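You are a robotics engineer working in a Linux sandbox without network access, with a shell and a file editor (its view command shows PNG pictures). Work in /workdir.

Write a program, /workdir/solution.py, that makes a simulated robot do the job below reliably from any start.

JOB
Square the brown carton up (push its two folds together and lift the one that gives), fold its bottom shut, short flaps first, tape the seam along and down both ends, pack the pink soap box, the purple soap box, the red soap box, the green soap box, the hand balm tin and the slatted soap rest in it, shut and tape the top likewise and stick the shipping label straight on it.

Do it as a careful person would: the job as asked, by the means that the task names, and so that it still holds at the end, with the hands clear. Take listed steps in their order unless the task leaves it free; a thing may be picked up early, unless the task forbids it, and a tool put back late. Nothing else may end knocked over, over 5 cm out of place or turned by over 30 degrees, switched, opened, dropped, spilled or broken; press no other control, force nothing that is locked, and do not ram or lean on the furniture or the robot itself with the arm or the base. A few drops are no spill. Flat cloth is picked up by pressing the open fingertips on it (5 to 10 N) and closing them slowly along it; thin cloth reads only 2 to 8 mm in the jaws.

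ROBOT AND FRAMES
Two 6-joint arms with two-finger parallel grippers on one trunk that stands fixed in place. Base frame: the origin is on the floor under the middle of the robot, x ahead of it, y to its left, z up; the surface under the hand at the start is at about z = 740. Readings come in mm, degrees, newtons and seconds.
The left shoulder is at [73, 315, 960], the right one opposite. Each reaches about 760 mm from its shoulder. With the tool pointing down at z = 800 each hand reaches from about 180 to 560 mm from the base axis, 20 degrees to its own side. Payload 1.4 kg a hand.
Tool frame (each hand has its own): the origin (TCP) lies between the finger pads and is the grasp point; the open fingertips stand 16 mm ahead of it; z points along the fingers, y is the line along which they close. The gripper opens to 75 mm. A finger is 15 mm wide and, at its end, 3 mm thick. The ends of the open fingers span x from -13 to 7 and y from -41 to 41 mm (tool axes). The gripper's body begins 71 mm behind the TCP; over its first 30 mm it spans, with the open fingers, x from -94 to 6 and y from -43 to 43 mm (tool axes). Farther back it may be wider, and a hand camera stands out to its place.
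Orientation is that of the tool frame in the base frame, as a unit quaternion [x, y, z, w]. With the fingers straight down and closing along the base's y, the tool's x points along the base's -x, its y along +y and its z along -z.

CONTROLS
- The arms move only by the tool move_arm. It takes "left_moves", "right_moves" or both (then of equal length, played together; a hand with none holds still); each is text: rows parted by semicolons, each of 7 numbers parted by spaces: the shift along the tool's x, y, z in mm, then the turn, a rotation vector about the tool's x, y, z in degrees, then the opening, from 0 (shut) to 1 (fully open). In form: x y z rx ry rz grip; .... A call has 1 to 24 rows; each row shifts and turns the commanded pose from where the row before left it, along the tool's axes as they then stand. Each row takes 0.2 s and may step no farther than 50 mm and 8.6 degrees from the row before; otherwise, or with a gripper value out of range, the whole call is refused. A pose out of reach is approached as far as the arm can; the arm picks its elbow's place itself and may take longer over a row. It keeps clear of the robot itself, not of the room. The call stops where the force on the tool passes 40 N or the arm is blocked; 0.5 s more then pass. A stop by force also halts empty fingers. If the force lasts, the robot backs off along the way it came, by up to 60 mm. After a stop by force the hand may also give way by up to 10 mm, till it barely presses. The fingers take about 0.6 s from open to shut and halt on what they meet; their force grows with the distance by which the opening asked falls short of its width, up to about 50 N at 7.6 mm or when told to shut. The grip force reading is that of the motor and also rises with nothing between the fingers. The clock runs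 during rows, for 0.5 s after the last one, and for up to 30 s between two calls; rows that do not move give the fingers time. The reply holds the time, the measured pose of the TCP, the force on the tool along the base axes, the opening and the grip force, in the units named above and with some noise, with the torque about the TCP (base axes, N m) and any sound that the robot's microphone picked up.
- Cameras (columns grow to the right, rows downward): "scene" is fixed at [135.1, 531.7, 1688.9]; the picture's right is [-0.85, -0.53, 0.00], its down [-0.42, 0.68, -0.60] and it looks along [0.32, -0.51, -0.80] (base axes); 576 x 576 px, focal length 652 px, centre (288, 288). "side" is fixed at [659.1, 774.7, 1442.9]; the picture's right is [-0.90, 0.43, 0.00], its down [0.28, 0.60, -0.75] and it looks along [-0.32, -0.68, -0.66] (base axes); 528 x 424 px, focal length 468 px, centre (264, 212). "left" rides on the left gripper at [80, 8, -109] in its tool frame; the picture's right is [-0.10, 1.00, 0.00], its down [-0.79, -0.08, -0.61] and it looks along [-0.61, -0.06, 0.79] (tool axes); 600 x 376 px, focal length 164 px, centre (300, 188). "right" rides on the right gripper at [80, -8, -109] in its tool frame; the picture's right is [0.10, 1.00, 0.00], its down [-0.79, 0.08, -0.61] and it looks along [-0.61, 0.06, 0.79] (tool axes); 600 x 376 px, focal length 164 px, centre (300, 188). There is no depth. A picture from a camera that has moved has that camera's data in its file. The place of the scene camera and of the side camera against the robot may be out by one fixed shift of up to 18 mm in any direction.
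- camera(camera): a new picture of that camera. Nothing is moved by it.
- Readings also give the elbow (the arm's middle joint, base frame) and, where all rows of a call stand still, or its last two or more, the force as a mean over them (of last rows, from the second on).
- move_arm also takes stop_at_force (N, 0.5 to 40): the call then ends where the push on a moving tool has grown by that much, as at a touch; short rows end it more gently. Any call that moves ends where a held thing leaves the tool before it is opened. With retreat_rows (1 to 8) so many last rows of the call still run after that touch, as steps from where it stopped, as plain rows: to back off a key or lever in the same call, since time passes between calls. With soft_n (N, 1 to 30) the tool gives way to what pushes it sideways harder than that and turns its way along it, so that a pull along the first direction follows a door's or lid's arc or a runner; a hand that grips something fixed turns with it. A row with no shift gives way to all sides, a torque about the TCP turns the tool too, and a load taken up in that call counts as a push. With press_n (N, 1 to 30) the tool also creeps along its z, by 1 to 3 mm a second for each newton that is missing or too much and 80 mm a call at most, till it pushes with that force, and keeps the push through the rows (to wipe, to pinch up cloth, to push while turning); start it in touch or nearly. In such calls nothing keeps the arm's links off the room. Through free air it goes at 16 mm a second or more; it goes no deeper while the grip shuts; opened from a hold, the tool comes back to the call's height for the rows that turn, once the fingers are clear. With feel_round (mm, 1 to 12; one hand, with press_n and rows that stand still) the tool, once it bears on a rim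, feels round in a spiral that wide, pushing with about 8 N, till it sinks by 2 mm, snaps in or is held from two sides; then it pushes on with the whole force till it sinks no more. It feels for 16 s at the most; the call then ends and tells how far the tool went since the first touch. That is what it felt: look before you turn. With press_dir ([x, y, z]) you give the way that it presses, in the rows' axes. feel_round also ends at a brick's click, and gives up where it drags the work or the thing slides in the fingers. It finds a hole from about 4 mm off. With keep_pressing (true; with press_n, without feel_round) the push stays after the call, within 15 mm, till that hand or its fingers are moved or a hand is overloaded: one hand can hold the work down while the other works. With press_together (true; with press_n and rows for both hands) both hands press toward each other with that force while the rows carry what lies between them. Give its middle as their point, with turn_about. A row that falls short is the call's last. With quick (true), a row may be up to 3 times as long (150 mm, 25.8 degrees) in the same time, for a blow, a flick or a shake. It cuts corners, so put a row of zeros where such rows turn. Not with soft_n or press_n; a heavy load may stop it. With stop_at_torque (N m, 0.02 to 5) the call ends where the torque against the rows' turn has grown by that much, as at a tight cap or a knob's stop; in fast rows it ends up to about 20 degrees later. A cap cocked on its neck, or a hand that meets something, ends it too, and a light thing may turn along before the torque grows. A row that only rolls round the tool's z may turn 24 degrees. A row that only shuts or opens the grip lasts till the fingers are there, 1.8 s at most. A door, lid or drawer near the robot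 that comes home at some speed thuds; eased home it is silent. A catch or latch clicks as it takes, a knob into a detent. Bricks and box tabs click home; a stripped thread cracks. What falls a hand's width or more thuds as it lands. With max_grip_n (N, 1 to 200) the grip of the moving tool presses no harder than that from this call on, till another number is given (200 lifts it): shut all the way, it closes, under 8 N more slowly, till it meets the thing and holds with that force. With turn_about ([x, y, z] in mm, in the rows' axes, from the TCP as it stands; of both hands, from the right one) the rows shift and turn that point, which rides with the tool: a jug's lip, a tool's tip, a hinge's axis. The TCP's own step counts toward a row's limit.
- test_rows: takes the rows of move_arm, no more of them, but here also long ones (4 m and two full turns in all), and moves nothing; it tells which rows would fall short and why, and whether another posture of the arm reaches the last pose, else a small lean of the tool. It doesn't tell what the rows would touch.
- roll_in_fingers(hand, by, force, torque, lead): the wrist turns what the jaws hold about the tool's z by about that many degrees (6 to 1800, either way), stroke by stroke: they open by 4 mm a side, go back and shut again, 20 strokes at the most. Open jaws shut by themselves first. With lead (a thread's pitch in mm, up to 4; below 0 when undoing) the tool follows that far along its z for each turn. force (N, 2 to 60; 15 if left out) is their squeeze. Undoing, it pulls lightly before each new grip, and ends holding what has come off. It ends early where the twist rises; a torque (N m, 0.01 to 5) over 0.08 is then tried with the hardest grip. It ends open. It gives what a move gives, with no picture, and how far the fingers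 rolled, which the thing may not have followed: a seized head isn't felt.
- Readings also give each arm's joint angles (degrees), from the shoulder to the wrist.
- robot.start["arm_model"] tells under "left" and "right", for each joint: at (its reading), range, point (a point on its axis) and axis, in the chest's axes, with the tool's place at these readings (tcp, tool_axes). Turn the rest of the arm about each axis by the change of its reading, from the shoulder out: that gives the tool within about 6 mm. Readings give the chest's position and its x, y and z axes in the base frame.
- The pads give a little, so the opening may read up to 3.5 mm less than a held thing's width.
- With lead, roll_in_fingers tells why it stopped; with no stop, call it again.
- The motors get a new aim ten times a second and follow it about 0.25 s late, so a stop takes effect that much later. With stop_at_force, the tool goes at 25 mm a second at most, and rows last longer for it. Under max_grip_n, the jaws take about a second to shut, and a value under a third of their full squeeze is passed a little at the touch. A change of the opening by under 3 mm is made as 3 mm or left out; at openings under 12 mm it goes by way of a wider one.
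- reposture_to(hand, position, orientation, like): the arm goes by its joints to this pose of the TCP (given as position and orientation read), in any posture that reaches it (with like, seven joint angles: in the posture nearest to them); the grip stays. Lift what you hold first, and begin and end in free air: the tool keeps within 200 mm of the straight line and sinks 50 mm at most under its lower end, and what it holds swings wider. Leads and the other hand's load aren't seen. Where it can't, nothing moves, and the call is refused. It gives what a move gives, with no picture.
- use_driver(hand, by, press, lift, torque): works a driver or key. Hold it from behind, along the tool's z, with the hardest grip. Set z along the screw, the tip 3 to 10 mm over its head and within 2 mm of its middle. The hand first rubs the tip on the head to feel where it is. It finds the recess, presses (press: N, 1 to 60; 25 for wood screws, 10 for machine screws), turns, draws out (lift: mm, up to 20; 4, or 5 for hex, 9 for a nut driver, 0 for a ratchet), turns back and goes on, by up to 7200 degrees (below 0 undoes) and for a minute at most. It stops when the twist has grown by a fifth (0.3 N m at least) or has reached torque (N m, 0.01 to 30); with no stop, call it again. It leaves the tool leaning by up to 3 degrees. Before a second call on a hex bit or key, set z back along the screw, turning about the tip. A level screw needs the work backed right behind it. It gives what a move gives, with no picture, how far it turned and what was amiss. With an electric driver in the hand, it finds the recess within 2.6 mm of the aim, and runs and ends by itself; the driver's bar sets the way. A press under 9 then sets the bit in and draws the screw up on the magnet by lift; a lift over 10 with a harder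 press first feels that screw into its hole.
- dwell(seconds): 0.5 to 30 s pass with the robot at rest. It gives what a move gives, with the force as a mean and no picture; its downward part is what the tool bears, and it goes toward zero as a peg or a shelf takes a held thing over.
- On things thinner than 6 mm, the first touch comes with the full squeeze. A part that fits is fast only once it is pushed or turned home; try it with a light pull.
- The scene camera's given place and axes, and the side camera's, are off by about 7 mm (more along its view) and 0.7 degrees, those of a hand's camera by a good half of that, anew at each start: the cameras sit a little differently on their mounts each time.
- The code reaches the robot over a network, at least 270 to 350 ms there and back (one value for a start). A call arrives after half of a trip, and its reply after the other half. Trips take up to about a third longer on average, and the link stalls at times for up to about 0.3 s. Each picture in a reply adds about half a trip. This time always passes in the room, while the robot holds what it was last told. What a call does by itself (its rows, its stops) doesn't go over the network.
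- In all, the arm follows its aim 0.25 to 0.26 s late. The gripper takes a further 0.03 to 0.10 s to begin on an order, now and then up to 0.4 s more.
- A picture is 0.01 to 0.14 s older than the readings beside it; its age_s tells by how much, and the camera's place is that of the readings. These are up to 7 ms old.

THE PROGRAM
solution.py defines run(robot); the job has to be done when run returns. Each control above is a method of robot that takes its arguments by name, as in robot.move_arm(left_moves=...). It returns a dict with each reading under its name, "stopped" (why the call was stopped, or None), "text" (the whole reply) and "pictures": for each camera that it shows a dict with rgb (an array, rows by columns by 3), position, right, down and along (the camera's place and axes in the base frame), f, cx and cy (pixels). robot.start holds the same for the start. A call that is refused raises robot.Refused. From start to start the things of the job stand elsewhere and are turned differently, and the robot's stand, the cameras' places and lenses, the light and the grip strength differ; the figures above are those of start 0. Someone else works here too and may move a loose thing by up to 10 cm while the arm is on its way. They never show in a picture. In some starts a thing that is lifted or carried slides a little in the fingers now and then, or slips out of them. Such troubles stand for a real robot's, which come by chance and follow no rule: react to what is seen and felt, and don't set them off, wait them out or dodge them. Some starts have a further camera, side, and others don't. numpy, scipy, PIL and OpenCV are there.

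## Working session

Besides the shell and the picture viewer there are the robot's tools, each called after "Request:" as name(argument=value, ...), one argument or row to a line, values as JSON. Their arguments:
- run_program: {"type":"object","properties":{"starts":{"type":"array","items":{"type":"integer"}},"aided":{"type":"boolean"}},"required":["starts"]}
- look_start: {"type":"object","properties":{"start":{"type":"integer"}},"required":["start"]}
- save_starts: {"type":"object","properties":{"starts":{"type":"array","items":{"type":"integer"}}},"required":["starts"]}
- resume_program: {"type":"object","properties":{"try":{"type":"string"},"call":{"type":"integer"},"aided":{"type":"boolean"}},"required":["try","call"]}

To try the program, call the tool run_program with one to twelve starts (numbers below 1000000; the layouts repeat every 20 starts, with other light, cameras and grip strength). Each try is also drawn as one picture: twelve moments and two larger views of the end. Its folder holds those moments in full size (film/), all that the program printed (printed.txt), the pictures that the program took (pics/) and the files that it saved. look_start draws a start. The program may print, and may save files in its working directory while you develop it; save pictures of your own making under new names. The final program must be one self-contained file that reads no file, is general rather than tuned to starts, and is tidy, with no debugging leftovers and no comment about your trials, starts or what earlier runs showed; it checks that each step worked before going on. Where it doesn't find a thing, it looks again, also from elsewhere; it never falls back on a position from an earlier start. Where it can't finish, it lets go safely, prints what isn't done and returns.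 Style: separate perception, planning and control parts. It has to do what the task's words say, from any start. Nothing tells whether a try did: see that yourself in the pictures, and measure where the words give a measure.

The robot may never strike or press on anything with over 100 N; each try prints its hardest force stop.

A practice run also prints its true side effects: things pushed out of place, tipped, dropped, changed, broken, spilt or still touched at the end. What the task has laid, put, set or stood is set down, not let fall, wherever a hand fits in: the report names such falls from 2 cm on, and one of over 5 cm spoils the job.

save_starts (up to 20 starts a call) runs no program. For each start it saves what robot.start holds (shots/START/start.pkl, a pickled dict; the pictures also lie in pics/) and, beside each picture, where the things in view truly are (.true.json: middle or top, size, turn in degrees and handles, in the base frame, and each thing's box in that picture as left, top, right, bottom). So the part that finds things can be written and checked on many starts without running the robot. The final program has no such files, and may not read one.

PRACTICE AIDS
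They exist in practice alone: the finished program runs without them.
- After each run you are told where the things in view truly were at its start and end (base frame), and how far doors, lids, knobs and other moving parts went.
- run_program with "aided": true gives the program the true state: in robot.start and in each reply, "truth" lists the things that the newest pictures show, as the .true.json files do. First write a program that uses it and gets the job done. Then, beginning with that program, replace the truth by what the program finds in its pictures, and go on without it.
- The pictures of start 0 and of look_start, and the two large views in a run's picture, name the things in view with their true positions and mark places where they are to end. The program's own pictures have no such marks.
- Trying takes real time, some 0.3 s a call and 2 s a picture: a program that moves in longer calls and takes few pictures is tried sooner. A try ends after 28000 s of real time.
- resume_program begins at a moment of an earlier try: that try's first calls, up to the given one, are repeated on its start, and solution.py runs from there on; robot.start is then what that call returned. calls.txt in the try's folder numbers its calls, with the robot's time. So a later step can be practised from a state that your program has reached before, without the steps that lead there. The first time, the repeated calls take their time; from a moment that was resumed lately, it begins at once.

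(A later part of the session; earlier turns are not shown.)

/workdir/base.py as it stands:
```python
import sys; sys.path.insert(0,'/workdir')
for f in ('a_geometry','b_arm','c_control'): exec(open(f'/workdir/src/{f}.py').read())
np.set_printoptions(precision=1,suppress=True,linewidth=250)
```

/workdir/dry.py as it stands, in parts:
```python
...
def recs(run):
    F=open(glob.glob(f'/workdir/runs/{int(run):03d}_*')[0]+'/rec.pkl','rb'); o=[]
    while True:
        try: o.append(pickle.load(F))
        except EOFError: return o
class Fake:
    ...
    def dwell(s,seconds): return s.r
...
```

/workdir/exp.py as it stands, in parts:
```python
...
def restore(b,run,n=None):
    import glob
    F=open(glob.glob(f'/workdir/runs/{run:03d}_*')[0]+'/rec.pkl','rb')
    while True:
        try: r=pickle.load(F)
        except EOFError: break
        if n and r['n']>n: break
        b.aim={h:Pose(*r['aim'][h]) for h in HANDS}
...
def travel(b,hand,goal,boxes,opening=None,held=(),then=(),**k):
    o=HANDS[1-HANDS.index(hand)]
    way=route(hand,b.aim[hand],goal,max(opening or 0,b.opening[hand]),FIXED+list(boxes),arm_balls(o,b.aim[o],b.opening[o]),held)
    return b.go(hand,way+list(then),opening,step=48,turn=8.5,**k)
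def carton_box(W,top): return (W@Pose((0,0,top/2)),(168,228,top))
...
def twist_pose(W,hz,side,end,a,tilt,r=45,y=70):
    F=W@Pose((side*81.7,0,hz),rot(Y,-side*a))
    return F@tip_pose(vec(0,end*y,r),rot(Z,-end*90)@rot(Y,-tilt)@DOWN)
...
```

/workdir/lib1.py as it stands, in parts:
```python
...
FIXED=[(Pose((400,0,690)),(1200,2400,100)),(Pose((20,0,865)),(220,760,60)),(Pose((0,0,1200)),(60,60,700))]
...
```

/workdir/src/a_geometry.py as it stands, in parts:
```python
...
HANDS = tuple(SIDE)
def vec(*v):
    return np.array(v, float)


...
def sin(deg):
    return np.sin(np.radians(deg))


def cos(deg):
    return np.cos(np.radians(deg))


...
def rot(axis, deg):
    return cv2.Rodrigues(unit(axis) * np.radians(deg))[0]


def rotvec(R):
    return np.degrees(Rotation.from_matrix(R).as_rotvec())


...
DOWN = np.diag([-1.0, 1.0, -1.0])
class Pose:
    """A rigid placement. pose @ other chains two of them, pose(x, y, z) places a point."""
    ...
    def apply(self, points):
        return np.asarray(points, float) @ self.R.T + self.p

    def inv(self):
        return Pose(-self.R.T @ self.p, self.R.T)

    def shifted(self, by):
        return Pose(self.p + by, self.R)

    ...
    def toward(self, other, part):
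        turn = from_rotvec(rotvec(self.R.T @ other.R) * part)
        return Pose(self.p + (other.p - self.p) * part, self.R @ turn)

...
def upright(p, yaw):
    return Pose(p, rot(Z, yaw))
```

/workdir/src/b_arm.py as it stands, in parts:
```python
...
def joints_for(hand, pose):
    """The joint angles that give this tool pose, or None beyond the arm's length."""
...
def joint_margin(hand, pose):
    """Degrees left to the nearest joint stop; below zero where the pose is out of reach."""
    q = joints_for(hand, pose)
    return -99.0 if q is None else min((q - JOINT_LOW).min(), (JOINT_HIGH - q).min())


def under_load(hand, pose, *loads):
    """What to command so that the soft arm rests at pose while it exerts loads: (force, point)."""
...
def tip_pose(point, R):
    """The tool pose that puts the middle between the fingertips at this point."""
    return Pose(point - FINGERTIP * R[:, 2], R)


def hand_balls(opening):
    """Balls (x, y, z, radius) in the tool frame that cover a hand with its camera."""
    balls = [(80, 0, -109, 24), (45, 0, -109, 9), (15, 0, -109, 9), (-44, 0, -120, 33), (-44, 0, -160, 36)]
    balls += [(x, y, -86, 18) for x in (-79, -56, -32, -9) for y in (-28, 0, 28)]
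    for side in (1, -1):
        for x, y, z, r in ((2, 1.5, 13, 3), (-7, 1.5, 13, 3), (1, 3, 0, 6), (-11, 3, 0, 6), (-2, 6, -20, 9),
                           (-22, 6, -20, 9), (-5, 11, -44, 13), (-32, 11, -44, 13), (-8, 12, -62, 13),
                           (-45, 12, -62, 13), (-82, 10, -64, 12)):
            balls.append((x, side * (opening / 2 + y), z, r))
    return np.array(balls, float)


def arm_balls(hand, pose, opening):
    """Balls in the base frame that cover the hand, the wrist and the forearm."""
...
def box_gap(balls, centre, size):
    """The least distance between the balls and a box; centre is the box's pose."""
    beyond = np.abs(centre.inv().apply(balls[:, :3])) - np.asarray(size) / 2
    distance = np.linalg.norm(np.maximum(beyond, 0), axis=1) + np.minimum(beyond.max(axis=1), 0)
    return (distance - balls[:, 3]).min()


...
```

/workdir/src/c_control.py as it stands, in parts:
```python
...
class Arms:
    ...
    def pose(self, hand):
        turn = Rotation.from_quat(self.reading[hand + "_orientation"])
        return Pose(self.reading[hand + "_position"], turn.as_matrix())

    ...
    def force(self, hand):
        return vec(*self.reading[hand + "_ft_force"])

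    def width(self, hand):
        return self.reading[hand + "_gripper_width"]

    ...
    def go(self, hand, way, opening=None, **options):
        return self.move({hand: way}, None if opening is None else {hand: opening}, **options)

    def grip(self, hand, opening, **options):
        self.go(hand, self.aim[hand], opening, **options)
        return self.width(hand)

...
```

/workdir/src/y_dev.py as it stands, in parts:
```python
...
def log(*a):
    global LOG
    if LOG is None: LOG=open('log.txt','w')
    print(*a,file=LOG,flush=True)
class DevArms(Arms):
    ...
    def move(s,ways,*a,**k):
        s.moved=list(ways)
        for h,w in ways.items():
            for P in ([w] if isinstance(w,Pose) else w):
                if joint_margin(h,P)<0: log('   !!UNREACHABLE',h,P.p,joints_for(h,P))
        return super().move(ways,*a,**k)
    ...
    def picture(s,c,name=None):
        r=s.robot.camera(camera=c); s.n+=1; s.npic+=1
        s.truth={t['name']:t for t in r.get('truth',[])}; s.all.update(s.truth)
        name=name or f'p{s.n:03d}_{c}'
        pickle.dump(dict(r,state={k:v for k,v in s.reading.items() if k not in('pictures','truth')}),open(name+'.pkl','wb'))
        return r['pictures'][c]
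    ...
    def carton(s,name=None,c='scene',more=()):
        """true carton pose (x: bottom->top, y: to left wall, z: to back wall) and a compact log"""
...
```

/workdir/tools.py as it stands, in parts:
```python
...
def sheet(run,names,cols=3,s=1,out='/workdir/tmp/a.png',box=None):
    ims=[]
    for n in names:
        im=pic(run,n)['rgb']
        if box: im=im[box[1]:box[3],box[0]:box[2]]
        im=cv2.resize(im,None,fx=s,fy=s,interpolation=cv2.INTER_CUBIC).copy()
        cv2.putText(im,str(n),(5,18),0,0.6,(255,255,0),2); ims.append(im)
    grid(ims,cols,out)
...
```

```bash
cd /workdir && sed -i 's/(80, 0, -109, 24)/(82, 0, -112, 20)/' src/b_arm.py; ./mk; python3 dry.py 52 | tail -1
```

```text
min arm gap (8, 586.3) min joint margin (6, 573.7) time 590.3
```

Request:
resume_program(
  try="052_start3",
  call=334,
  aided=true,
)

```text
start 3: the program ran to its end; ended at 629 s after 45 calls; force stops 0; side effects: pk carton front top is still touched; picture: runs/053_start3/film.png
truly, at the start (base frame, mm): pink soap box middle [342.0, 325.0, 766.0], turned -79.0 degrees; brown carton inside top [344.0, 58.0, 823.0], turned -88.0 degrees; purple soap box middle [355.0, 236.0, 766.0], turned -81.0 degrees; red soap box middle [454.0, 340.0, 766.0], turned -83.0 degrees; green soap box middle [467.0, 251.0, 766.0], turned -85.0 degrees; hand balm tin middle [553.0, 356.0, 763.0], turned -82.0 degrees; slatted soap rest middle [581.0, 267.0, 760.0], turned 8.0 degrees; shipping label middle [521.0, -464.0, 826.0], turned -95.0 degrees; brown carton back bottom flap middle [302.0, -103.0, 751.0], turned to 0.0 degrees (shut 90.0, open 0.0); brown carton back wall middle [394.0, -100.0, 751.0], turned to 178.0 degrees (shut 90.0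, open 0.0); brown carton front bottom flap middle [297.0, 57.0, 742.0], turned to 0.0 degrees (shut 90.0, open 0.0); brown carton left bottom flap middle [300.0, 87.0, 748.0], turned to 0.0 degrees (shut 90.0, open 0.0); brown carton right wall middle [395.0, -130.0, 745.0], turned to 2.0 degrees (shut 90.0, open 0.0); order board middle [460.0, 296.0, 745.0], turned -82.0 degrees; brown carton left wall middle [388.0, 90.0, 748.0], turned to 2.0 degrees (shut 90.0, open 0.0); brown carton back top flap middle [485.0, -97.0, 751.0], turned to 0.0 degrees (shut 90.0, open 0.0)
truly, at the end (base frame, mm): brown carton middle [415.0, -57.0, 792.0], turned -132.0 degrees; pink soap box middle [321.0, -33.0, 763.0], turned 139.0 degrees; purple soap box middle [378.0, 37.0, 763.0], turned -41.0 degrees; red soap box middle [320.0, -33.0, 794.0], turned 139.0 degrees; green soap box middle [378.0, 35.0, 794.0], turned -41.0 degrees; hand balm tin middle [313.0, -43.0, 821.0], turned 147.0 degrees; slatted soap rest middle [380.0, 39.0, 819.0], turned 46.0 degrees; shipping label middle [521.0, -464.0, 826.0], turned -95.0 degrees; brown carton right top flap middle [298.0, -62.0, 863.0], turned to 53.7 degrees (shut 90.0, open 0.0); brown carton back top flap middle [290.0, 48.0, 884.0], turned to 0.3 degrees (shut 90.0, open 0.0); brown carton front top flap middle [414.0, -56.0, 884.0], turned to 1.5 degrees (shut 90.0, open 0.0); brown carton left top flap middle [402.0, 47.0, 840.0], turned to 89.2 degrees (shut 90.0, open 0.0); brown carton right wall middle [277.0, -87.0, 792.0], turned to 87.6 degrees (shut 90.0, open 0.0); brown carton back wall middle [290.0, 48.0, 792.0], turned to 92.4 degrees (shut 90.0, open 0.0); brown carton right bottom flap middle [303.0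, -56.0, 745.0], turned to 89.7 degrees (shut 90.0, open 0.0); brown carton left wall middle [428.0, 78.0, 792.0], turned to 87.6 degrees (shut 90.0, open 0.0)
truly, parts that move: brown carton back bottom flap turns from 90 (shut) to 0 (open) degrees: 0 at the start, 0 to 90.2 on the way, 90.1 at the end; brown carton back wall turns from 90 (shut) to 0 (open) degrees: 178 at the start, 91.7 to 178 on the way, 92.4 at the end; brown carton front bottom flap turns from 90 (shut) to 0 (open) degrees: 0 at the start, 0 to 90.2 on the way, 90 at the end; brown carton left bottom flap turns from 90 (shut) to 0 (open) degrees: 0 at the start, 0 to 89.9 on the way, 89.9 at the end; brown carton right wall turns from 90 (shut) to 0 (open) degrees: 2 at the start, 2 to 88.3 on the way, 87.6 at the end; brown carton left wall turns from 90 (shut) to 0 (open) degrees: 2 at the start, 2 to 88.3 on the way, 87.6 at the end; brown carton back top flap turns from 90 (shut) to 0 (open) degrees: 0 at the start, 0 to 1.4 on the way, 0.3 at the end; brown carton right top flap turns from 90 (shut) to 0 (open) degrees: 1 at the start, 1 to 93 on the way, 53.7 at the end
```

```bash
cd /workdir && ./lg | cut -c1-200; python3 - <<'E'
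from tools import *
import glob
n=int(sorted(glob.glob('/workdir/runs/*'))[-1].split('/')[-1][:3])
sheet(n,['d0','d1','d2','d3'],4,1.5,box=(180,100,390,320))
E
```

```text
/workdir/runs/053_start3
goal 15 meas [13.3 71.4 14.2 79.2] [0. 0. 0.] [0. 0. 0.]
 [5] carton p=[375.7 -2.3 792.3] yaw=-30.8 th=-90 roll=0 res=1 BTF=1 LBF=90 LTF=10 LW=88 RBF=90 RTF=3
goal 27 meas [25.2 73.3 24.7 78.8] [-4. -0.6 0.1] [1. 2.5 0.9]
 [7] carton p=[375.7 -2.3 792.3] yaw=-30.8 th=-90 roll=0 res=1 BTF=1 LBF=90 LTF=22 LW=88 RBF=90 RTF=14
goal 40 meas [39.8 73.8 35.2 57.7] [-6.9 -1.8 -1.5] [ 3.1 6. -0.6]
 [9] carton p=[375.7 -2.3 792.3] yaw=-30.8 th=-90 roll=0 res=1 BTF=1 LBF=90 LTF=38 LW=88 RBF=90 RTF=21
goal 55 meas [56.5 58. 61.6 62.1] [-8.5 -2. -2.4] [11.9 17.1 1. ]
 [11] carton p=[375.6 -2.4 792.3] yaw=-30.6 th=-90 roll=-0 res=1 BTF=1 LTF=56 LW=88 RBF=90 RTF=59
goal 72 meas [72.8 58.6 79.4 67.2] [-6.8 -0.1 -3.3] [15.2 20.5 1.1]
 [13] carton p=[375.9 -2.4 792.3] yaw=-30.8 th=-90 roll=-0 res=1 BTF=1 LTF=71 LW=88 RBF=90 RTF=83
goal 90 meas [87.6 62.1 86.9 74.8] [-4.8 1.5 -3.5] [ 8.3 11.8 -0.4]
 [15] carton p=[375.9 -2.4 792.3] yaw=-30.8 th=-90 roll=-0 res=1 BTF=1 LTF=85 LW=88 RBF=90 RTF=92
 [18] carton b0 p=[375.6 -2.4 792.3] yaw=-30.6 th=-90 roll=-0 res=1 BTF=1 FTF=-6 LTF=88 LW=88 RBF=90 RTF=93
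 [20] carton b1 p=[366.9 -27.7 792.4] yaw=-26.8 th=-90 roll=0 res=2 BTF=1 FBF=90 FTF=-2 LTF=90 RBF=90 RTF=92
 [23] carton b2 p=[366.2 -28.2 792.3] yaw=-26.8 th=-90 roll=-0 res=1 BBF=90 BTF=1 FTF=-2 LTF=90 RBF=90 RTF=54
bar [-15.1 -39.2 104.4] [ 1.6 6.2 16.2]
 [28] carton t15 p=[362.6 -26.9 794.1] yaw=-27.8 th=-91 roll=0 res=2 FBF=90 FTF=8 LTF=90 RBF=90 RTF=54
[10.1 -6.6 18.4] 5.3 [ 0.4 0.7 -1.7]
 [30] carton t30 p=[361.5 -26.3 794.6] yaw=-28.2 th=-91 roll=0 res=2 FBF=90 FTF=8 LTF=90 RBF=90 RTF=55
[ 9.1 -19. 24.2] 18.5 [ 0.4 -1.5 -2.6]
 [32] carton t45 p=[361.2 -26.2 794. ] yaw=-28.8 th=-91 roll=0 res=2 FBF=90 FTF=8 LTF=90 RBF=90 RTF=56
[ 10.6 -14.4 25.7] 31.5 [-0.2 -4.7 -5. ]
 [35] carton u p=[358.4 -18.3 793.2] yaw=-27.3 th=-90 roll=0 res=2 FBF=90 FTF=9 LTF=90 RBF=90 RTF=57
 [37] carton t55 p=[356.2 -4.7 792.4] yaw=-28.1 th=-90 roll=0 res=2 FBF=90 FTF=9 LTF=90 RBF=90 RTF=58
[ 5.9 -7.1 25. ] 37.2 [ 3. -5.5 -2. ]
 TEXT[38] ['the right wrist leant on something, up to 21 N', 'stopped in row 2 (right hand): the arm was blocked; the commanded pose is now the measured one']
 [39] carton t65 p=[356.2 -2. 793.7] yaw=-27.4 th=-91 roll=0 res=2 FBF=90 FTF=9 LTF=90 RBF=90 RTF=58
[ 0.7 -4.3 11.2] 41.8 [0. 0. 0.]
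 [44] carton v p=[352.3 -4.4 792.3] yaw=-41.7 th=-90 roll=-0 res=2 FTF=2 LTF=90 LW=88 RBF=90 RTF=54
```

View /workdir/tmp/a.png

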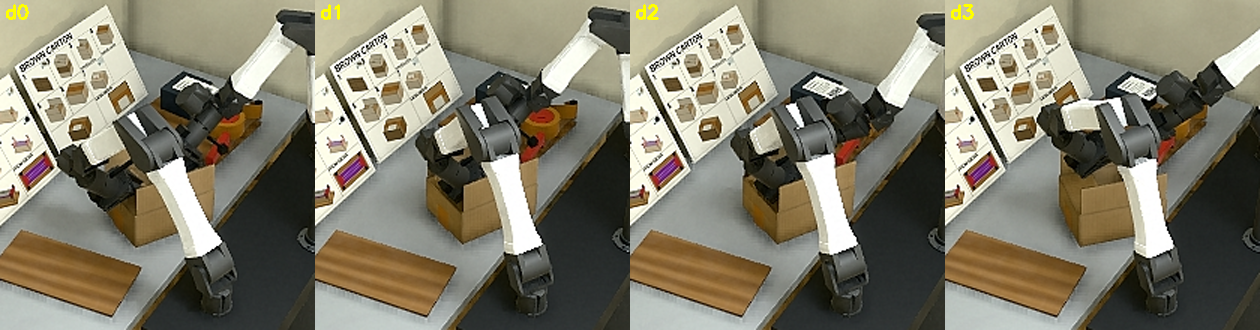

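```bash
cd /workdir && python3 - <<'E'
from tools import *
sheet(53,['b0','b1','b2','t45','u','v'],3,2,box=(150,110,360,320))
import dry
for r in dry.recs(53):
    if r['n'] in (17,19,22,34,43): print(r['n'],r['left_position'],r['aim']['left'][0].round(1),r['left_ft_force'])
E
```

```text
17 [378.4, 35.1, 863.9] [375.5  38.7 857.7] [3.5, 1.1, 0.8]
19 [339.4, -26.4, 864.4] [335.5 -26.3 855.5] [0.9, 5.0, 15.6]
22 [339.3, -26.6, 864.6] [335.5 -26.3 855.5] [1.6, 6.2, 16.2]
34 [335.5, -1.4, 961.3] [336.4  -1.7 960.2] [-0.9, -1.0, -1.5]
43 [336.4, -2.5, 963.2] [336.4  -1.7 960.2] [0.5, 0.7, 1.0]
```

View /workdir/tmp/a.png

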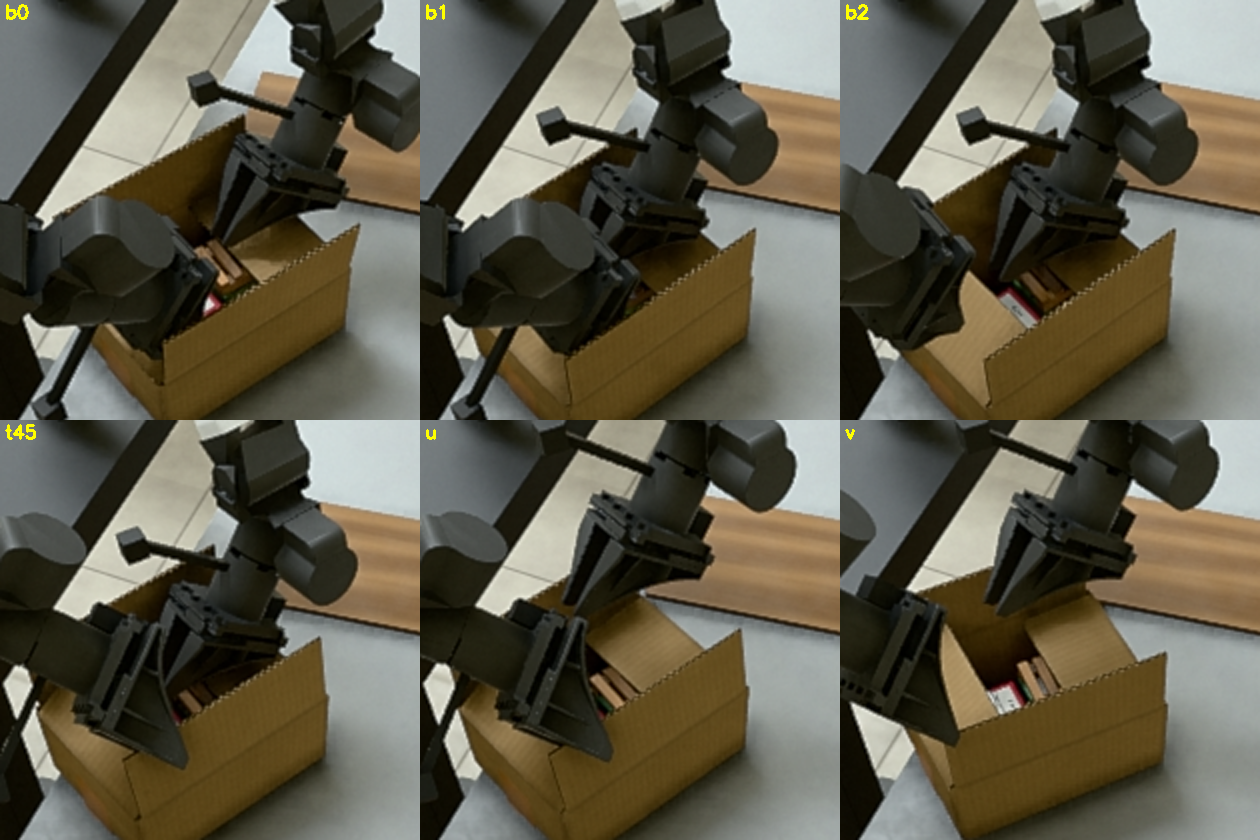

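```bash
cd /workdir && cat > exp0.py <<'E'
def run(robot):
    b=DevArms(robot); b.verbose=False; restore(b,53,15); b.opening={'left':20,'right':30}
    W=upright((375.7,-2.5,740),-30.6)
    P=b.aim['left']; b.go('left',[P.shifted(W.R@vec(0,25,35)),P.shifted(W.R@vec(0,60,110))],step=25); b.carton('l')
    R=W.R@rot(Z,90)@rot(Y,-30)@DOWN
    def T(y,z,F=0,x=0): return under_load('right',Pose(W(x,y,z)-R@vec(7,0,16),R),(-F*Z,W(x,y,z)))
    for i,(y,F) in enumerate(((-85,15),(-103,8),(-103,16),(-109,20))):
        b.go('right',[T(-75,125),T(-75,104,4),T(y,104,5),T(y,104,F)],step=10); b.dwell(3); log('press',y,F,W.inv().apply(b.pose('right')(7,0,16)),b.force('right')); b.carton(f'p{i}')
        b.go('right',[T(y,115),T(-100,150)],step=15); b.carton(f'q{i}')
E
cat lib1.py exp0.py > exp.py; ./mk; python3 dry.py 53 15 | tail -1
```

```text
min arm gap (79, 592.6) min joint margin (13, 593.6) time 608.0
```

Request:
resume_program(
  try="053_start3",
  call=349,
  aided=true,
)

```text
start 3: the program ran to its end; ended at 637 s after 22 calls; force stops 0; side effects: none; picture: runs/054_start3/film.png
truly, at the start (base frame, mm): pink soap box middle [342.0, 325.0, 766.0], turned -79.0 degrees; brown carton inside top [344.0, 58.0, 823.0], turned -88.0 degrees; purple soap box middle [355.0, 236.0, 766.0], turned -81.0 degrees; red soap box middle [454.0, 340.0, 766.0], turned -83.0 degrees; green soap box middle [467.0, 251.0, 766.0], turned -85.0 degrees; hand balm tin middle [553.0, 356.0, 763.0], turned -82.0 degrees; slatted soap rest middle [581.0, 267.0, 760.0], turned 8.0 degrees; shipping label middle [521.0, -464.0, 826.0], turned -95.0 degrees; brown carton back bottom flap middle [302.0, -103.0, 751.0], turned to 0.0 degrees (shut 90.0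, open 0.0); brown carton back wall middle [394.0, -100.0, 751.0], turned to 178.0 degrees (shut 90.0, open 0.0); brown carton front bottom flap middle [297.0, 57.0, 742.0], turned to 0.0 degrees (shut 90.0, open 0.0); brown carton left bottom flap middle [300.0, 87.0, 748.0], turned to 0.0 degrees (shut 90.0, open 0.0); brown carton right wall middle [395.0, -130.0, 745.0], turned to 2.0 degrees (shut 90.0, open 0.0); order board middle [460.0, 296.0, 745.0], turned -82.0 degrees; brown carton left wall middle [388.0, 90.0, 748.0], turned to 2.0 degrees (shut 90.0, open 0.0); brown carton back top flap middle [485.0, -97.0, 751.0], turned to 0.0 degrees (shut 90.0, open 0.0)
truly, at the end (base frame, mm): brown carton middle [436.0, -61.0, 792.0], turned -121.0 degrees; red soap box middle [340.0, -56.0, 794.0], turned 149.0 degrees; green soap box middle [382.0, 24.0, 794.0], turned -30.0 degrees; hand balm tin middle [334.0, -66.0, 821.0], turned 158.0 degrees; slatted soap rest middle [383.0, 28.0, 819.0], turned 56.0 degrees; shipping label middle [521.0, -464.0, 826.0], turned -95.0 degrees; brown carton right top flap middle [323.0, -88.0, 862.0], turned to 55.2 degrees (shut 90.0, open 0.0); brown carton right wall middle [307.0, -117.0, 792.0], turned to 88.3 degrees (shut 90.0, open 0.0); brown carton left top flap middle [407.0, 51.0, 869.0], turned to 43.6 degrees (shut 90.0, open 0.0); brown carton front top flap middle [435.0, -61.0, 884.0], turned to 0.2 degrees (shut 90.0, open 0.0); brown carton back top flap middle [293.0, 18.0, 884.0], turned to 1.4 degrees (shut 90.0, open 0.0); brown carton back wall middle [293.0, 19.0, 792.0], turned to 91.7 degrees (shut 90.0, open 0.0); brown carton left wall middle [421.0, 75.0, 792.0], turned to 88.3 degrees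 (shut 90.0, open 0.0); brown carton back bottom flap middle [328.0, -2.0, 742.0], turned to 90.0 degrees (shut 90.0, open 0.0); brown carton left bottom flap middle [401.0, 39.0, 745.0], turned to 89.7 degrees (shut 90.0, open 0.0); order board middle [460.0, 296.0, 745.0], turned -82.0 degrees
truly, parts that move: brown carton back bottom flap turns from 90 (shut) to 0 (open) degrees: 0 at the start, 0 to 90.2 on the way, 90 at the end; brown carton back wall turns from 90 (shut) to 0 (open) degrees: 178 at the start, 91.7 to 178 on the way, 91.7 at the end; brown carton front bottom flap turns from 90 (shut) to 0 (open) degrees: 0 at the start, 0 to 90.2 on the way, 90 at the end; brown carton left bottom flap turns from 90 (shut) to 0 (open) degrees: 0 at the start, 0 to 89.9 on the way, 89.7 at the end; brown carton right wall turns from 90 (shut) to 0 (open) degrees: 2 at the start, 2 to 88.3 on the way, 88.3 at the end; brown carton left wall turns from 90 (shut) to 0 (open) degrees: 2 at the start, 2 to 88.3 on the way, 88.3 at the end; brown carton back top flap turns from 90 (shut) to 0 (open) degrees: 0 at the start, 0 to 1.4 on the way, 1.4 at the end; brown carton right top flap turns from 90 (shut) to 0 (open) degrees: 1 at the start, 1 to 93.2 on the way, 55.2 at the end
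```

```bash
cd /workdir && ./lg | cut -c1-200
```

```text
/workdir/runs/054_start3
 [2] carton l p=[376.1 -2.6 792.3] yaw=-30.6 th=-90 roll=0 res=1 BBF=90 BTF=1 FBF=90 LBF=90 LTF=44 LW=88 RTF=93
press -85 15 [ 1. -80. 103.1] [ 2.7 2.5 11.1]
 [5] carton p0 p=[375.9 -2.6 792.3] yaw=-30.5 th=-90 roll=0 res=1 BBF=90 BTF=1 FBF=90 LBF=90 LTF=44 LW=88 RTF=93
 [7] carton q0 p=[375.9 -2.6 792.3] yaw=-30.5 th=-90 roll=0 res=1 BBF=90 BTF=1 FBF=90 LBF=90 LTF=44 LW=88 RTF=55
press -103 8 [ 1.3 -92.6 106.7] [1.7 2.2 5.8]
 [10] carton p1 p=[373.6 -6. 792.3] yaw=-30.2 th=-90 roll=0 res=1 BBF=90 BTF=1 FBF=90 LBF=90 LTF=44 LW=88 RTF=86
 [12] carton q1 p=[373.6 -6. 792.3] yaw=-30.2 th=-90 roll=0 res=1 BBF=90 BTF=1 FBF=90 LBF=90 LTF=44 LW=88 RTF=55
press -103 16 [ -0.2 -96.2 103.2] [0.8 2.6 9.7]
 [15] carton p2 p=[370.4 -11.1 792.3] yaw=-30.1 th=-90 roll=0 res=1 BBF=90 BTF=1 FBF=90 LBF=90 LTF=44 LW=88 RTF=93
 [17] carton q2 p=[370.4 -11.1 792.3] yaw=-30.1 th=-90 roll=0 res=1 BBF=90 BTF=1 FBF=90 LBF=90 LTF=44 LW=88 RTF=55
press -109 20 [ 0.2 -106.6 102.3] [ 1.7 3.4 13.3]
 [20] carton p3 p=[364.4 -21.2 792.3] yaw=-30.1 th=-90 roll=0 res=1 BBF=90 BTF=1 FBF=90 LBF=90 LTF=44 LW=88 RTF=93
 [22] carton q3 p=[364.4 -21.2 792.3] yaw=-30.1 th=-90 roll=0 res=1 BBF=90 BTF=1 FBF=90 LBF=90 LTF=44 LW=88 RTF=55
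```

```bash
cd /workdir
cat > exp0.py <<'E'
def run(robot):
    b=DevArms(robot); b.verbose=False; restore(b,53,15); b.opening={'left':0,'right':30}
    W=upright((375.7,-2.5,740),-30.6); hz=100.5
    def bar(y,z,lean,x=-15,F=3,F2=0):
        Rb=W.R@rot(Y,-12)@rot(Z,90)@rot(Y,lean)@DOWN; return under_load('left',Pose(W(x,y,z)-Rb@vec(-13,0,16),Rb),(-F*Z,W(x,y,z)),(-F2*Z,W(x,y+106,z)))
    def st(n):
        b.carton(n); log('   bar',W.inv().apply(b.pose('left')(-13,0,16)),W.R.T@b.force('left'),'R',W.R.T@b.force('right'),b.width('right'),rotvec(b.pose('right').R@b.aim['right'].R.T))
    b.move({'right':b.aim['right'].shifted(W.R@vec(25,0,0)),'left':bar(45,106,28,x=-5,F=4)},step=15); st('b0')
    b.go('left',[bar(20,110,28,F=0),bar(-50,112,30,F=0),bar(-50,104,32)],step=15); st('b1')
    b.go('left',bar(-50,102,38,F=4,F2=4),turn=4); st('b1b')
    P=b.aim['right']
    b.go('right',[P.shifted(W.R@vec(0,-25,30)),P.shifted(W.R@vec(0,-70,100))],step=25); st('b2')
    Q=lambda a,**k:twist_pose(W,104.5,1,-1,a,40,**k)
    b.go('right',[Q(0).shifted(W.R@vec(0,-45,45)),Q(0)],45,step=25); b.picture('right','r0'); b.grip('right',0,max_grip_n=200)
    for a in (15,30,45):
        b.go('right',Q(a),turn=5); st(f't{a}')
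    b.go('left',[bar(-50,125,35,F=0),bar(-20,200,30,x=-30,F=0)],step=25); st('u')
    for a in (55,60):
        b.go('right',Q(a),turn=5); st(f't{a}')
    b.dwell(5); b.go('right',Q(35)); b.grip('right',25); b.go('right',b.aim['right']@Pose((0,0,-70))); b.carton('v')
E
cat lib1.py exp0.py > exp.py; ./mk; python3 dry.py 53 15 | tail -1
```

```text
min arm gap (-6, 598.8) min joint margin (23, 594.4) time 602.6
```

Request:
resume_program(
  try="053_start3",
  call=349,
  aided=true,
)

```text
start 3: the program ran to its end; ended at 630 s after 28 calls; force stops 0; side effects: none; picture: runs/055_start3/film.png
truly, at the start (base frame, mm): pink soap box middle [342.0, 325.0, 766.0], turned -79.0 degrees; brown carton inside top [344.0, 58.0, 823.0], turned -88.0 degrees; purple soap box middle [355.0, 236.0, 766.0], turned -81.0 degrees; red soap box middle [454.0, 340.0, 766.0], turned -83.0 degrees; green soap box middle [467.0, 251.0, 766.0], turned -85.0 degrees; hand balm tin middle [553.0, 356.0, 763.0], turned -82.0 degrees; slatted soap rest middle [581.0, 267.0, 760.0], turned 8.0 degrees; shipping label middle [521.0, -464.0, 826.0], turned -95.0 degrees; brown carton back bottom flap middle [302.0, -103.0, 751.0], turned to 0.0 degrees (shut 90.0, open 0.0); brown carton back wall middle [394.0, -100.0, 751.0], turned to 178.0 degrees (shut 90.0, open 0.0); brown carton front bottom flap middle [297.0, 57.0, 742.0], turned to 0.0 degrees (shut 90.0, open 0.0); brown carton left bottom flap middle [300.0, 87.0, 748.0], turned to 0.0 degrees (shut 90.0, open 0.0); brown carton right wall middle [395.0, -130.0, 745.0], turned to 2.0 degrees (shut 90.0, open 0.0); order board middle [460.0, 296.0, 745.0], turned -82.0 degrees; brown carton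 left wall middle [388.0, 90.0, 748.0], turned to 2.0 degrees (shut 90.0, open 0.0); brown carton back top flap middle [485.0, -97.0, 751.0], turned to 0.0 degrees (shut 90.0, open 0.0)
truly, at the end (base frame, mm): brown carton middle [453.0, -39.0, 792.0], turned -119.0 degrees; pink soap box middle [357.0, -35.0, 763.0], turned 151.0 degrees; red soap box middle [357.0, -36.0, 794.0], turned 151.0 degrees; green soap box middle [397.0, 44.0, 794.0], turned -29.0 degrees; hand balm tin middle [351.0, -46.0, 821.0], turned 159.0 degrees; slatted soap rest middle [398.0, 48.0, 819.0], turned 58.0 degrees; shipping label middle [521.0, -464.0, 826.0], turned -95.0 degrees; brown carton back top flap middle [307.0, 37.0, 884.0], turned to -1.2 degrees (shut 90.0, open 0.0); brown carton right top flap middle [344.0, -63.0, 845.0], turned to 82.3 degrees (shut 90.0, open 0.0); brown carton front top flap middle [434.0, -29.0, 878.0], turned to 30.9 degrees (shut 90.0, open 0.0); brown carton right wall middle [325.0, -98.0, 792.0], turned to 88.3 degrees (shut 90.0, open 0.0); brown carton left top flap middle [416.0, 61.0, 841.0], turned to 87.6 degrees (shut 90.0, open 0.0); brown carton back wall middle [308.0, 37.0, 792.0], turned to 91.7 degrees (shut 90.0, open 0.0); brown carton right bottom flap middle [344.0, -63.0, 745.0], turned to 89.7 degrees (shut 90.0, open 0.0); brown carton back bottom flap middle [343.0, 17.0, 742.0], turned to 90.0 degrees (shut 90.0, open 0.0); brown carton left wall middle [435.0, 97.0, 792.0], turned to 88.3 degrees (shut 90.0, open 0.0)
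truly, parts that move: brown carton back bottom flap turns from 90 (shut) to 0 (open) degrees: 0 at the start, 0 to 90.1 on the way, 90 at the end; brown carton back wall turns from 90 (shut) to 0 (open) degrees: 178 at the start, 91.7 to 178 on the way, 91.7 at the end; brown carton front bottom flap turns from 90 (shut) to 0 (open) degrees: 0 at the start, 0 to 90.1 on the way, 90 at the end; brown carton left bottom flap turns from 90 (shut) to 0 (open) degrees: 0 at the start, 0 to 0 on the way, 0 at the end; brown carton right wall turns from 90 (shut) to 0 (open) degrees: 2 at the start, 2 to 88.3 on the way, 88.3 at the end; brown carton left wall turns from 90 (shut) to 0 (open) degrees: 2 at the start, 2 to 88.3 on the way, 88.3 at the end; brown carton back top flap turns from 90 (shut) to 0 (open) degrees: 0 at the start, -7.3 to 1.4 on the way, -1.2 at the end; brown carton right top flap turns from 90 (shut) to 0 (open) degrees: 92.5 at the start, 82.3 to 92.5 on the way, 82.3 at the end
```

```bash
cd /workdir && ./lg | sed 's/ [LRFB]BF=90//g; s/th=-90//; s/res=.//' | cut -c1-200; ./sh b1 b1b b2 t45 t60 v c=3 s=2 'box=(150,110,360,320)'
```

```text
/workdir/runs/055_start3
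 [2] carton b0 p=[376. -2.3 792.3] yaw=-30.7  roll=0  BTF=1 LTF=87 LW=88 RTF=92
 bar [ -4.6 46.7 104.5] [2.4 0.9 1.8] R [-0.9 -0.2 2.4] 29.5 [ 0.8 -1.2 -0.3]
 [4] carton b1 p=[375.7 -2.4 792.4] yaw=-30.5  roll=0  BTF=1 LTF=76 RTF=92
 bar [-16.5 -48.7 105.6] [ 1.1 -0.9 3.4] R [-0.6 -1.6 2. ] 29.5 [ 0.8 -1.2 -0.3]
 [6] carton b1b p=[375.7 -2.4 792.4] yaw=-30.5  roll=0  BTF=1 LTF=92 RTF=92
 bar [-19.5 -48.3 98.3] [ 3.7 -0.9 2.1] R [-0.7 -1.6 2.3] 29.5 [ 0.8 -1.2 -0.3]
 [8] carton b2 p=[375.7 -2.4 792.4] yaw=-30.5  roll=0  BTF=1 LTF=92 RTF=91
 bar [-19.7 -48.3 98.4] [ 1. -0.5 5.2] R [-0.3 0.7 -0.8] 29.7 [-0.7 0.1 -0.4]
 [13] carton t15 p=[376.3 -2. 792.4] yaw=-29.9  roll=0  BTF=1 FTF=13 LTF=92 RTF=91
 bar [-18.6 -48.6 98.9] [ 1.8 -1.9 4.2] R [0.6 4.1 3.2] 2.6 [ 0.9 1. -1.3]
 [15] carton t30 p=[376.7 -2.4 792.4] yaw=-29.7  roll=0  BTF=1 FTF=29 LTF=92 RTF=91
 bar [-18.4 -48.6 99.1] [ 1.2 -0.5 4.8] R [-1.8 2.3 6.1] 2.6 [ 1.5 0.5 -1.9]
 [17] carton t45 p=[378.2 -1.9 792.4] yaw=-29.1  roll=0  BTF=1 FTF=45 LTF=91 RTF=90
 bar [-18. -48.6 99.2] [ 1.1 -0.3 5.4] R [-1.9 -7.4 2.3] 2.6 [ 2. -0. -1.5]
 [19] carton u p=[378.2 -1.9 792.4] yaw=-29.1  roll=0  BTF=1 FTF=45 LTF=88 RTF=85
 bar [-30.3 -20.5 201.1] [ 4. -0.2 0.2] R [-0.7 -4. 2.2] 2.6 [ 2. -0. -1.5]
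 [21] carton t55 p=[379.4 -1.1 792.4] yaw=-28.5  roll=0  FTF=55 LTF=89 RTF=86
 bar [-30.5 -20.5 200.9] [ 1. -0.5 -1. ] R [-0.1 -4.3 3.8] 2.6 [ 2.5 0. -1.1]
 [23] carton t60 p=[380.3 -0.7 792.4] yaw=-28.5  roll=0  BTF=-7 FTF=60 LTF=89 RTF=87
 bar [-30.4 -20.4 200.9] [ 2. -0.1 0.6] R [-1.9 -2.4 7. ] 2.6 [ 2.8 0.1 -1.1]
 [28] carton v p=[380.2 -1. 792.3] yaw=-28.7  roll=-0  BTF=-1 FTF=31 LTF=88 LW=88 RTF=82
```

View /workdir/tmp/a.png

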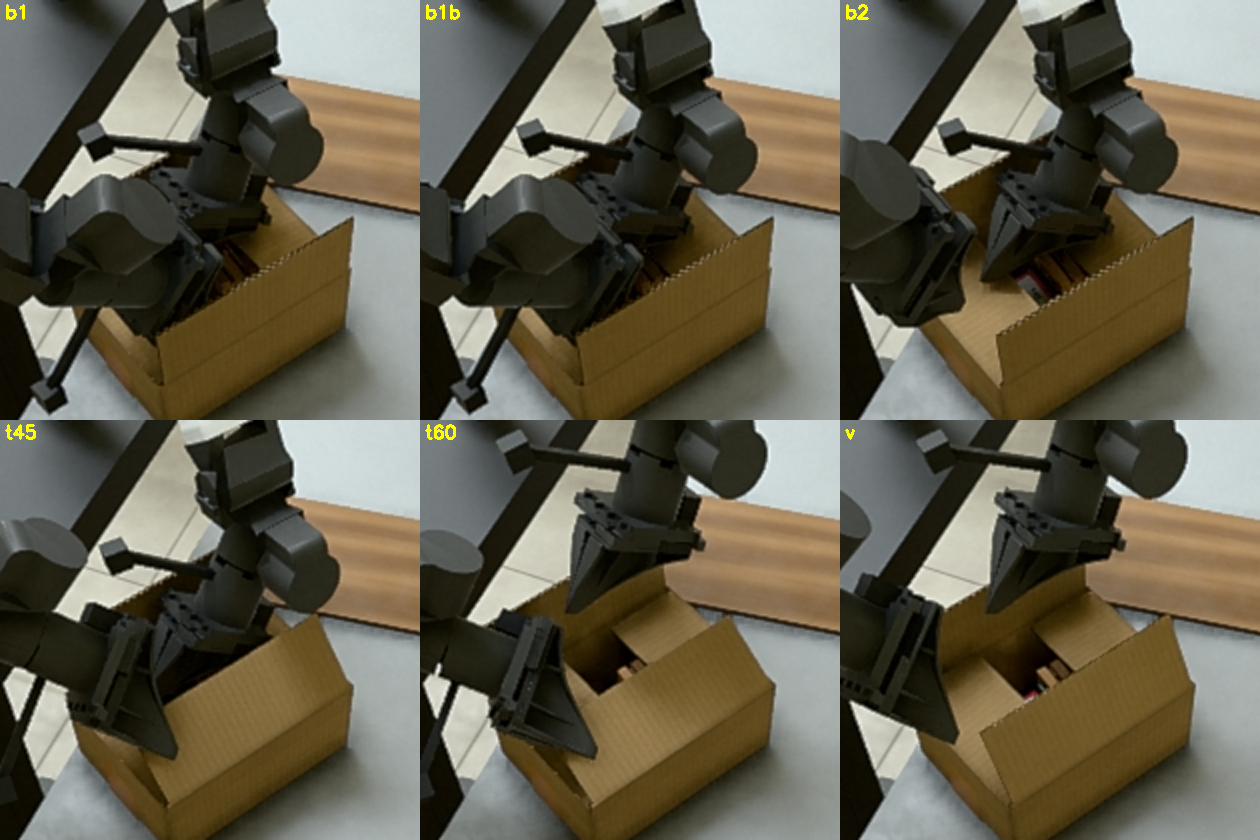

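```bash
cd /workdir
cat > exp0.py <<'E'
def run(robot):
    b=DevArms(robot); b.verbose=False
    W=upright((380.2,-1,740),-28.7); hz=104.5; B=upright((415,-25,740),-110); boxes=[carton_box(W,185)]
    def st(n):
        b.carton(n); log('   L',b.force('left'),b.width('left'),'R',b.force('right'))
    b.go('right',b.aim['right'].shifted(vec(-20,-60,60))); travel(b,'right',tip_pose(vec(330,-280,1000),rot(Y,-15)@DOWN),boxes)
    Q=lambda V,a=0:twist_pose(V,hz,-1,-1,a,40)
    travel(b,'left',Q(W).shifted(W.R@vec(0,-40,55)),boxes,45); b.go('left',Q(W),step=25); b.grip('left',0,max_grip_n=200); st('p')
    b.go('left',[Q(W.toward(B,t)).shifted(Z*2) for t in np.linspace(0,1,9)[1:]]+[Q(B)],step=20,turn=5); st('y')
    R=B.R@rot(Y,35)@rot(X,20)@rot(Z,180)@DOWN@rot(Z,90)
    def T(a,F,gap=0,r=62,y=45):
        out=B.R@vec(cos(a),0,sin(a)); pt=B(81.7-r*sin(a),y,hz+r*cos(a))+(3.5+gap)*out
        return under_load('right',Pose(pt-R@vec(7,0,16),R),(-F*out,pt))
    log(R,[joint_margin('right',T(a,0)) for a in (30,60,90)])
    travel(b,'right',T(25,0,25),[carton_box(B,150)],0)
    b.go('right',[T(30,0,5),T(45,4),T(60,6),T(75,7),T(92,9)],step=12); st('r')
    for a in (20,40,60,80):
        b.go('left',Q(B,a),turn=5); st(f't{a}')
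    b.dwell(5); b.go('left',Q(B,45)); b.grip('left',20); b.go('left',b.aim['left']@Pose((0,0,-70))); st('v')
    b.go('right',[T(70,0),T(45,0,10),T(35,0,50)],step=20); st('w')
E
cat lib1.py exp0.py > exp.py; ./mk; python3 dry.py 55
```

```text
Traceback (most recent call last):
  File "/workdir/dry.py", line 29, in <module>
    G={}; exec(open('/workdir/solution.py').read(),G); f=Fake(st); G['run'](f)
                                                                   ~~~~~~~~^^^
  File "<string>", line 638, in run
  File "<string>", line 589, in travel
  File "<string>", line 573, in route
  File "<string>", line 572, in <lambda>
  File "<string>", line 568, in clearance
  File "<string>", line 133, in arm_chain
TypeError: 'NoneType' object is not subscriptable
```

```bash
cd /workdir && sed -i 's/    R=B.R@rot(Y,35).*/    R=rot(Z,55)@rot(Y,-40)@DOWN/; s/log(R,\[/log([/' exp0.py && cat lib1.py exp0.py > exp.py; ./mk; python3 dry.py 55
```

```text
Traceback (most recent call last):
  File "/workdir/dry.py", line 29, in <module>
    G={}; exec(open('/workdir/solution.py').read(),G); f=Fake(st); G['run'](f)
                                                                   ~~~~~~~~^^^
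  File "<string>", line 638, in run
  File "<string>", line 589, in travel
  File "<string>", line 573, in route
  File "<string>", line 572, in <lambda>
  File "<string>", line 568, in clearance
  File "<string>", line 133, in arm_chain
TypeError: 'NoneType' object is not subscriptable
```

```bash
cd /workdir && cat > tmp/g12.py <<'E'
exec(open('/workdir/base.py').read()); log=print; exec(open('/workdir/lib1.py').read())
for hz in (104.5,181.5):
 for c,psi in (((380,0),-29),((350,-70),-40),((360,70),-27)):
  W=upright((*c,740),psi); B=upright((415,c[1]-25,740),-110)
  for tilt in (20,30,40):
    Q=lambda V,a=0:twist_pose(V,hz,-1,-1,a,tilt)
    Ps=[Q(W).shifted(W.R@vec(0,-30,55))]+[Q(W.toward(B,t)) for t in (0,.3,.6,1)]+[Q(B,a) for a in (40,60,80)]
    print(hz,c,tilt,np.array([joint_margin('left',P) for P in Ps]),round(min(box_gap(arm_balls('left',P,40),*f) for P in Ps for f in FIXED)),joints_for('left',Ps[1]))
E
python3 tmp/g12.py
```

```text
104.5 (380, 0) 20 [ -8.6  -3.5  22.   35.4  44.2  18.3  -7.6 -99. ] 67 [ -59.    32.1   79.8   78.5   17.2 -121.5]
104.5 (380, 0) 30 [-20.5  -9.7  19.6  41.6  58.6  36.   14.1 -30.9] 60 [ -62.8   38.8   71.    88.1   24.5 -127.7]
104.5 (380, 0) 40 [-99.  -16.7  13.4  47.6  49.1  36.   20.5   1.3] 36 [ -66.2   47.    60.6   99.3   30.8 -134.7]
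104.5 (350, -70) 20 [-12.7   0.1  18.8  31.1  39.1  -2.8 -99.  -99. ] 67 [ -66.4   38.1   70.1   81.1   17.8 -117.9]
104.5 (350, -70) 30 [-28.2  -5.9  16.8  37.5  54.2  19.6 -99.  -99. ] 48 [ -70.2   44.8   60.6   90.8   25.6 -123.9]
104.5 (350, -70) 40 [-99.  -16.9  13.2  43.7  61.4  34.8  17.4 -99. ] 22 [ -73.5   53.6   48.4  102.9   32.4 -130.8]
104.5 (360, 70) 20 [ -6.8  -2.4  27.1  39.7  46.9  32.6  14.2 -22.5] 64 [ -55.8   17.6  100.7   71.7   17.4 -120.4]
104.5 (360, 70) 30 [-13.4  -9.3  23.5  46.2  51.9  40.7  24.   -2.3] 53 [ -60.5   23.6   94.5   79.6   24.7 -127.3]
104.5 (360, 70) 40 [-20.6 -17.   15.6  44.6  40.3  38.3  21.    5.9] 28 [ -64.4   30.7   87.7   88.6   30.7 -135. ]
181.5 (380, 0) 20 [-99.  -10.2   4.9  18.2  27.1   2.1 -22.8 -99. ] 81 [ -59.    32.3   61.8   96.2   17.2 -121.5]
181.5 (380, 0) 30 [-99.  -20.5   2.6  24.3  41.2  20.2   0.3 -39.7] 74 [ -62.8   40.1   51.2  106.5   24.5 -127.7]
181.5 (380, 0) 40 [-99.  -33.5  -1.1  30.1  55.3  36.   20.5  -9. ] 71 [ -66.2   50.1   37.3  119.5   30.8 -134.7]
181.5 (350, -70) 20 [-99.  -14.1   1.3  13.9  21.9 -99.  -99.  -99. ] 81 [ -66.4   40.1   49.   100.1   17.8 -117.9]
181.5 (350, -70) 30 [-99.  -26.4  -0.5  20.6  37.3   2.6 -99.  -99. ] 67 [ -70.2   49.6   34.2  112.4   25.6 -123.9]
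181.5 (350, -70) 40 [-99.  -99.   -3.8  26.8  52.4  25.6   3.4 -99. ] 71 None
181.5 (360, 70) 20 [-19.   -2.8   9.7  22.   29.6  16.5   0.3 -31.8] 81 [ -55.8   15.8   85.4   88.8   17.4 -120.4]
181.5 (360, 70) 30 [-28.4 -10.5   8.   28.2  42.7  32.9  20.5 -12.9] 74 [ -60.5   21.8   79.3   96.5   24.7 -127.3]
181.5 (360, 70) 40 [-39.1 -19.2   4.8  34.2  54.3  38.3  21.    5.9] 71 [ -64.4   28.7   73.1  105.2   30.7 -135. ]
```

```bash
cd /workdir && cat > tmp/g12.py <<'E'
exec(open('/workdir/base.py').read()); log=print; exec(open('/workdir/lib1.py').read())
for hz in (104.5,181.5):
 for c,psi in (((380,0),-29),((350,-70),-40),((360,70),-27),((380,-110),-35)):
  W=upright((*c,740),psi); B=upright((415,c[1]-25,740),-110); o=[]
  for h in HANDS:
   for fin in (1,-1):
    for tilt in (0,15,30,45):
     for y in (-50,0,50):
      L=tip_pose(vec(-81.7,y,hz+47),rot(Z,fin*90)@rot(Y,-tilt)@DOWN)
      Ps=[(W@L).shifted(Z*50)]+[W.toward(B,t)@L for t in (0,.3,.6,1)]+[(B@L).shifted(Z*50)]
      o.append((round(min(joint_margin(h,P) for P in Ps)),h,fin,tilt,y,round(min(box_gap(arm_balls(h,P,40),*f) for P in Ps for f in FIXED))))
  print(hz,c,sorted(o)[::-1][:4],max(x for x in o if x[1]=='left'))
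  print('    twist at B',[np.array([joint_margin('left',twist_pose(B,hz,-1,-1,a,t)) for a in (0,40,60,70,80)]) for t in (40,50)],[round(min(box_gap(arm_balls('left',twist_pose(B,hz,-1,-1,a,t),40),*f) for a in (0,40,70) for f in FIXED)) for t in (40,50)])
E
python3 tmp/g12.py
```

```text
104.5 (380, 0) [(21, 'right', 1, 45, 50, 114), (19, 'right', 1, 45, 0, 77), (15, 'right', 1, 45, -50, 40), (6, 'left', 1, 15, 0, 137)] (6, 'left', 1, 15, 0, 137)
    twist at B [array([49.1, 36. , 20.5, 13.8,  1.3]), array([37.8, 33.5, 18.4, 11.4,  4.8])] [62, 51]
104.5 (350, -70) [(38, 'right', 1, 45, 50, 78), (35, 'right', 1, 45, 0, 48), (27, 'right', 1, 45, -50, 19), (20, 'right', 1, 30, 0, 77)] (0, 'left', 1, 30, 50, 102)
    twist at B [array([ 61.4,  34.8,  17.4,  -3.3, -99. ]), array([49.9, 31.2, 17.2, 10.7,  4.5])] [62, 51]
104.5 (360, 70) [(13, 'left', 1, 15, 50, 142), (10, 'left', 1, 15, 0, 124), (8, 'left', 1, 30, 50, 116), (6, 'left', 1, 0, -50, 108)] (13, 'left', 1, 15, 50, 142)
    twist at B [array([40.3, 38.3, 21. , 13.2,  5.9]), array([29.1, 36.8, 20.9, 13.6,  7.3])] [62, 50]
104.5 (380, -110) [(44, 'right', 1, 45, 50, 110), (34, 'right', 1, 45, 0, 76), (26, 'right', 1, 45, -50, 37), (26, 'right', 1, 30, 0, 102)] (-99, 'left', 1, 45, 50, 104)
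    twist at B [array([ 66.3,  31.1,  -2.8, -99. , -99. ]), array([58.3, 30.4, 16.9, 10.7,  1.8])] [62, 51]
181.5 (380, 0) [(-17, 'left', 1, 30, 50, 156), (-18, 'left', 1, 15, -50, 134), (-24, 'left', 1, 30, 0, 133), (-27, 'left', 1, 45, 50, 134)] (-17, 'left', 1, 30, 50, 156)
    twist at B [array([55.3, 36. , 20.5, 13.8, -9. ]), array([50.4, 33.5, 18.4, 11.4,  4.8])] [80, 78]
181.5 (350, -70) [(18, 'right', 1, 45, 50, 122), (17, 'right', 1, 45, 0, 103), (12, 'right', 1, 45, -50, 89), (-1, 'right', 1, 30, -50, 128)] (-30, 'left', 1, 30, 0, 102)
    twist at B [array([ 52.4,  25.6,   3.4, -16.8, -99. ]), array([61.7, 31.2, 17.2, 10.7,  4.5])] [70, 67]
181.5 (360, 70) [(-7, 'left', 1, 15, 0, 153), (-10, 'left', 1, 30, 50, 166), (-10, 'left', 1, 15, -50, 134), (-15, 'left', 1, 30, 0, 149)] (-7, 'left', 1, 15, 0, 153)
    twist at B [array([54.3, 38.3, 21. , 13.2,  5.9]), array([42.7, 37.5, 20.9, 13.6,  7.3])] [80, 78]
181.5 (380, -110) [(27, 'right', 1, 45, 50, 145), (24, 'right', 1, 45, 0, 120), (20, 'right', 1, 45, -50, 97), (7, 'right', 1, 30, -50, 136)] (-99, 'left', 1, 45, 50, 119)
    twist at B [array([ 49.5,  14.8, -99. , -99. , -99. ]), array([62.4, 30.4, 16.9, 10.7, -9.5])] [80, 56]
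```

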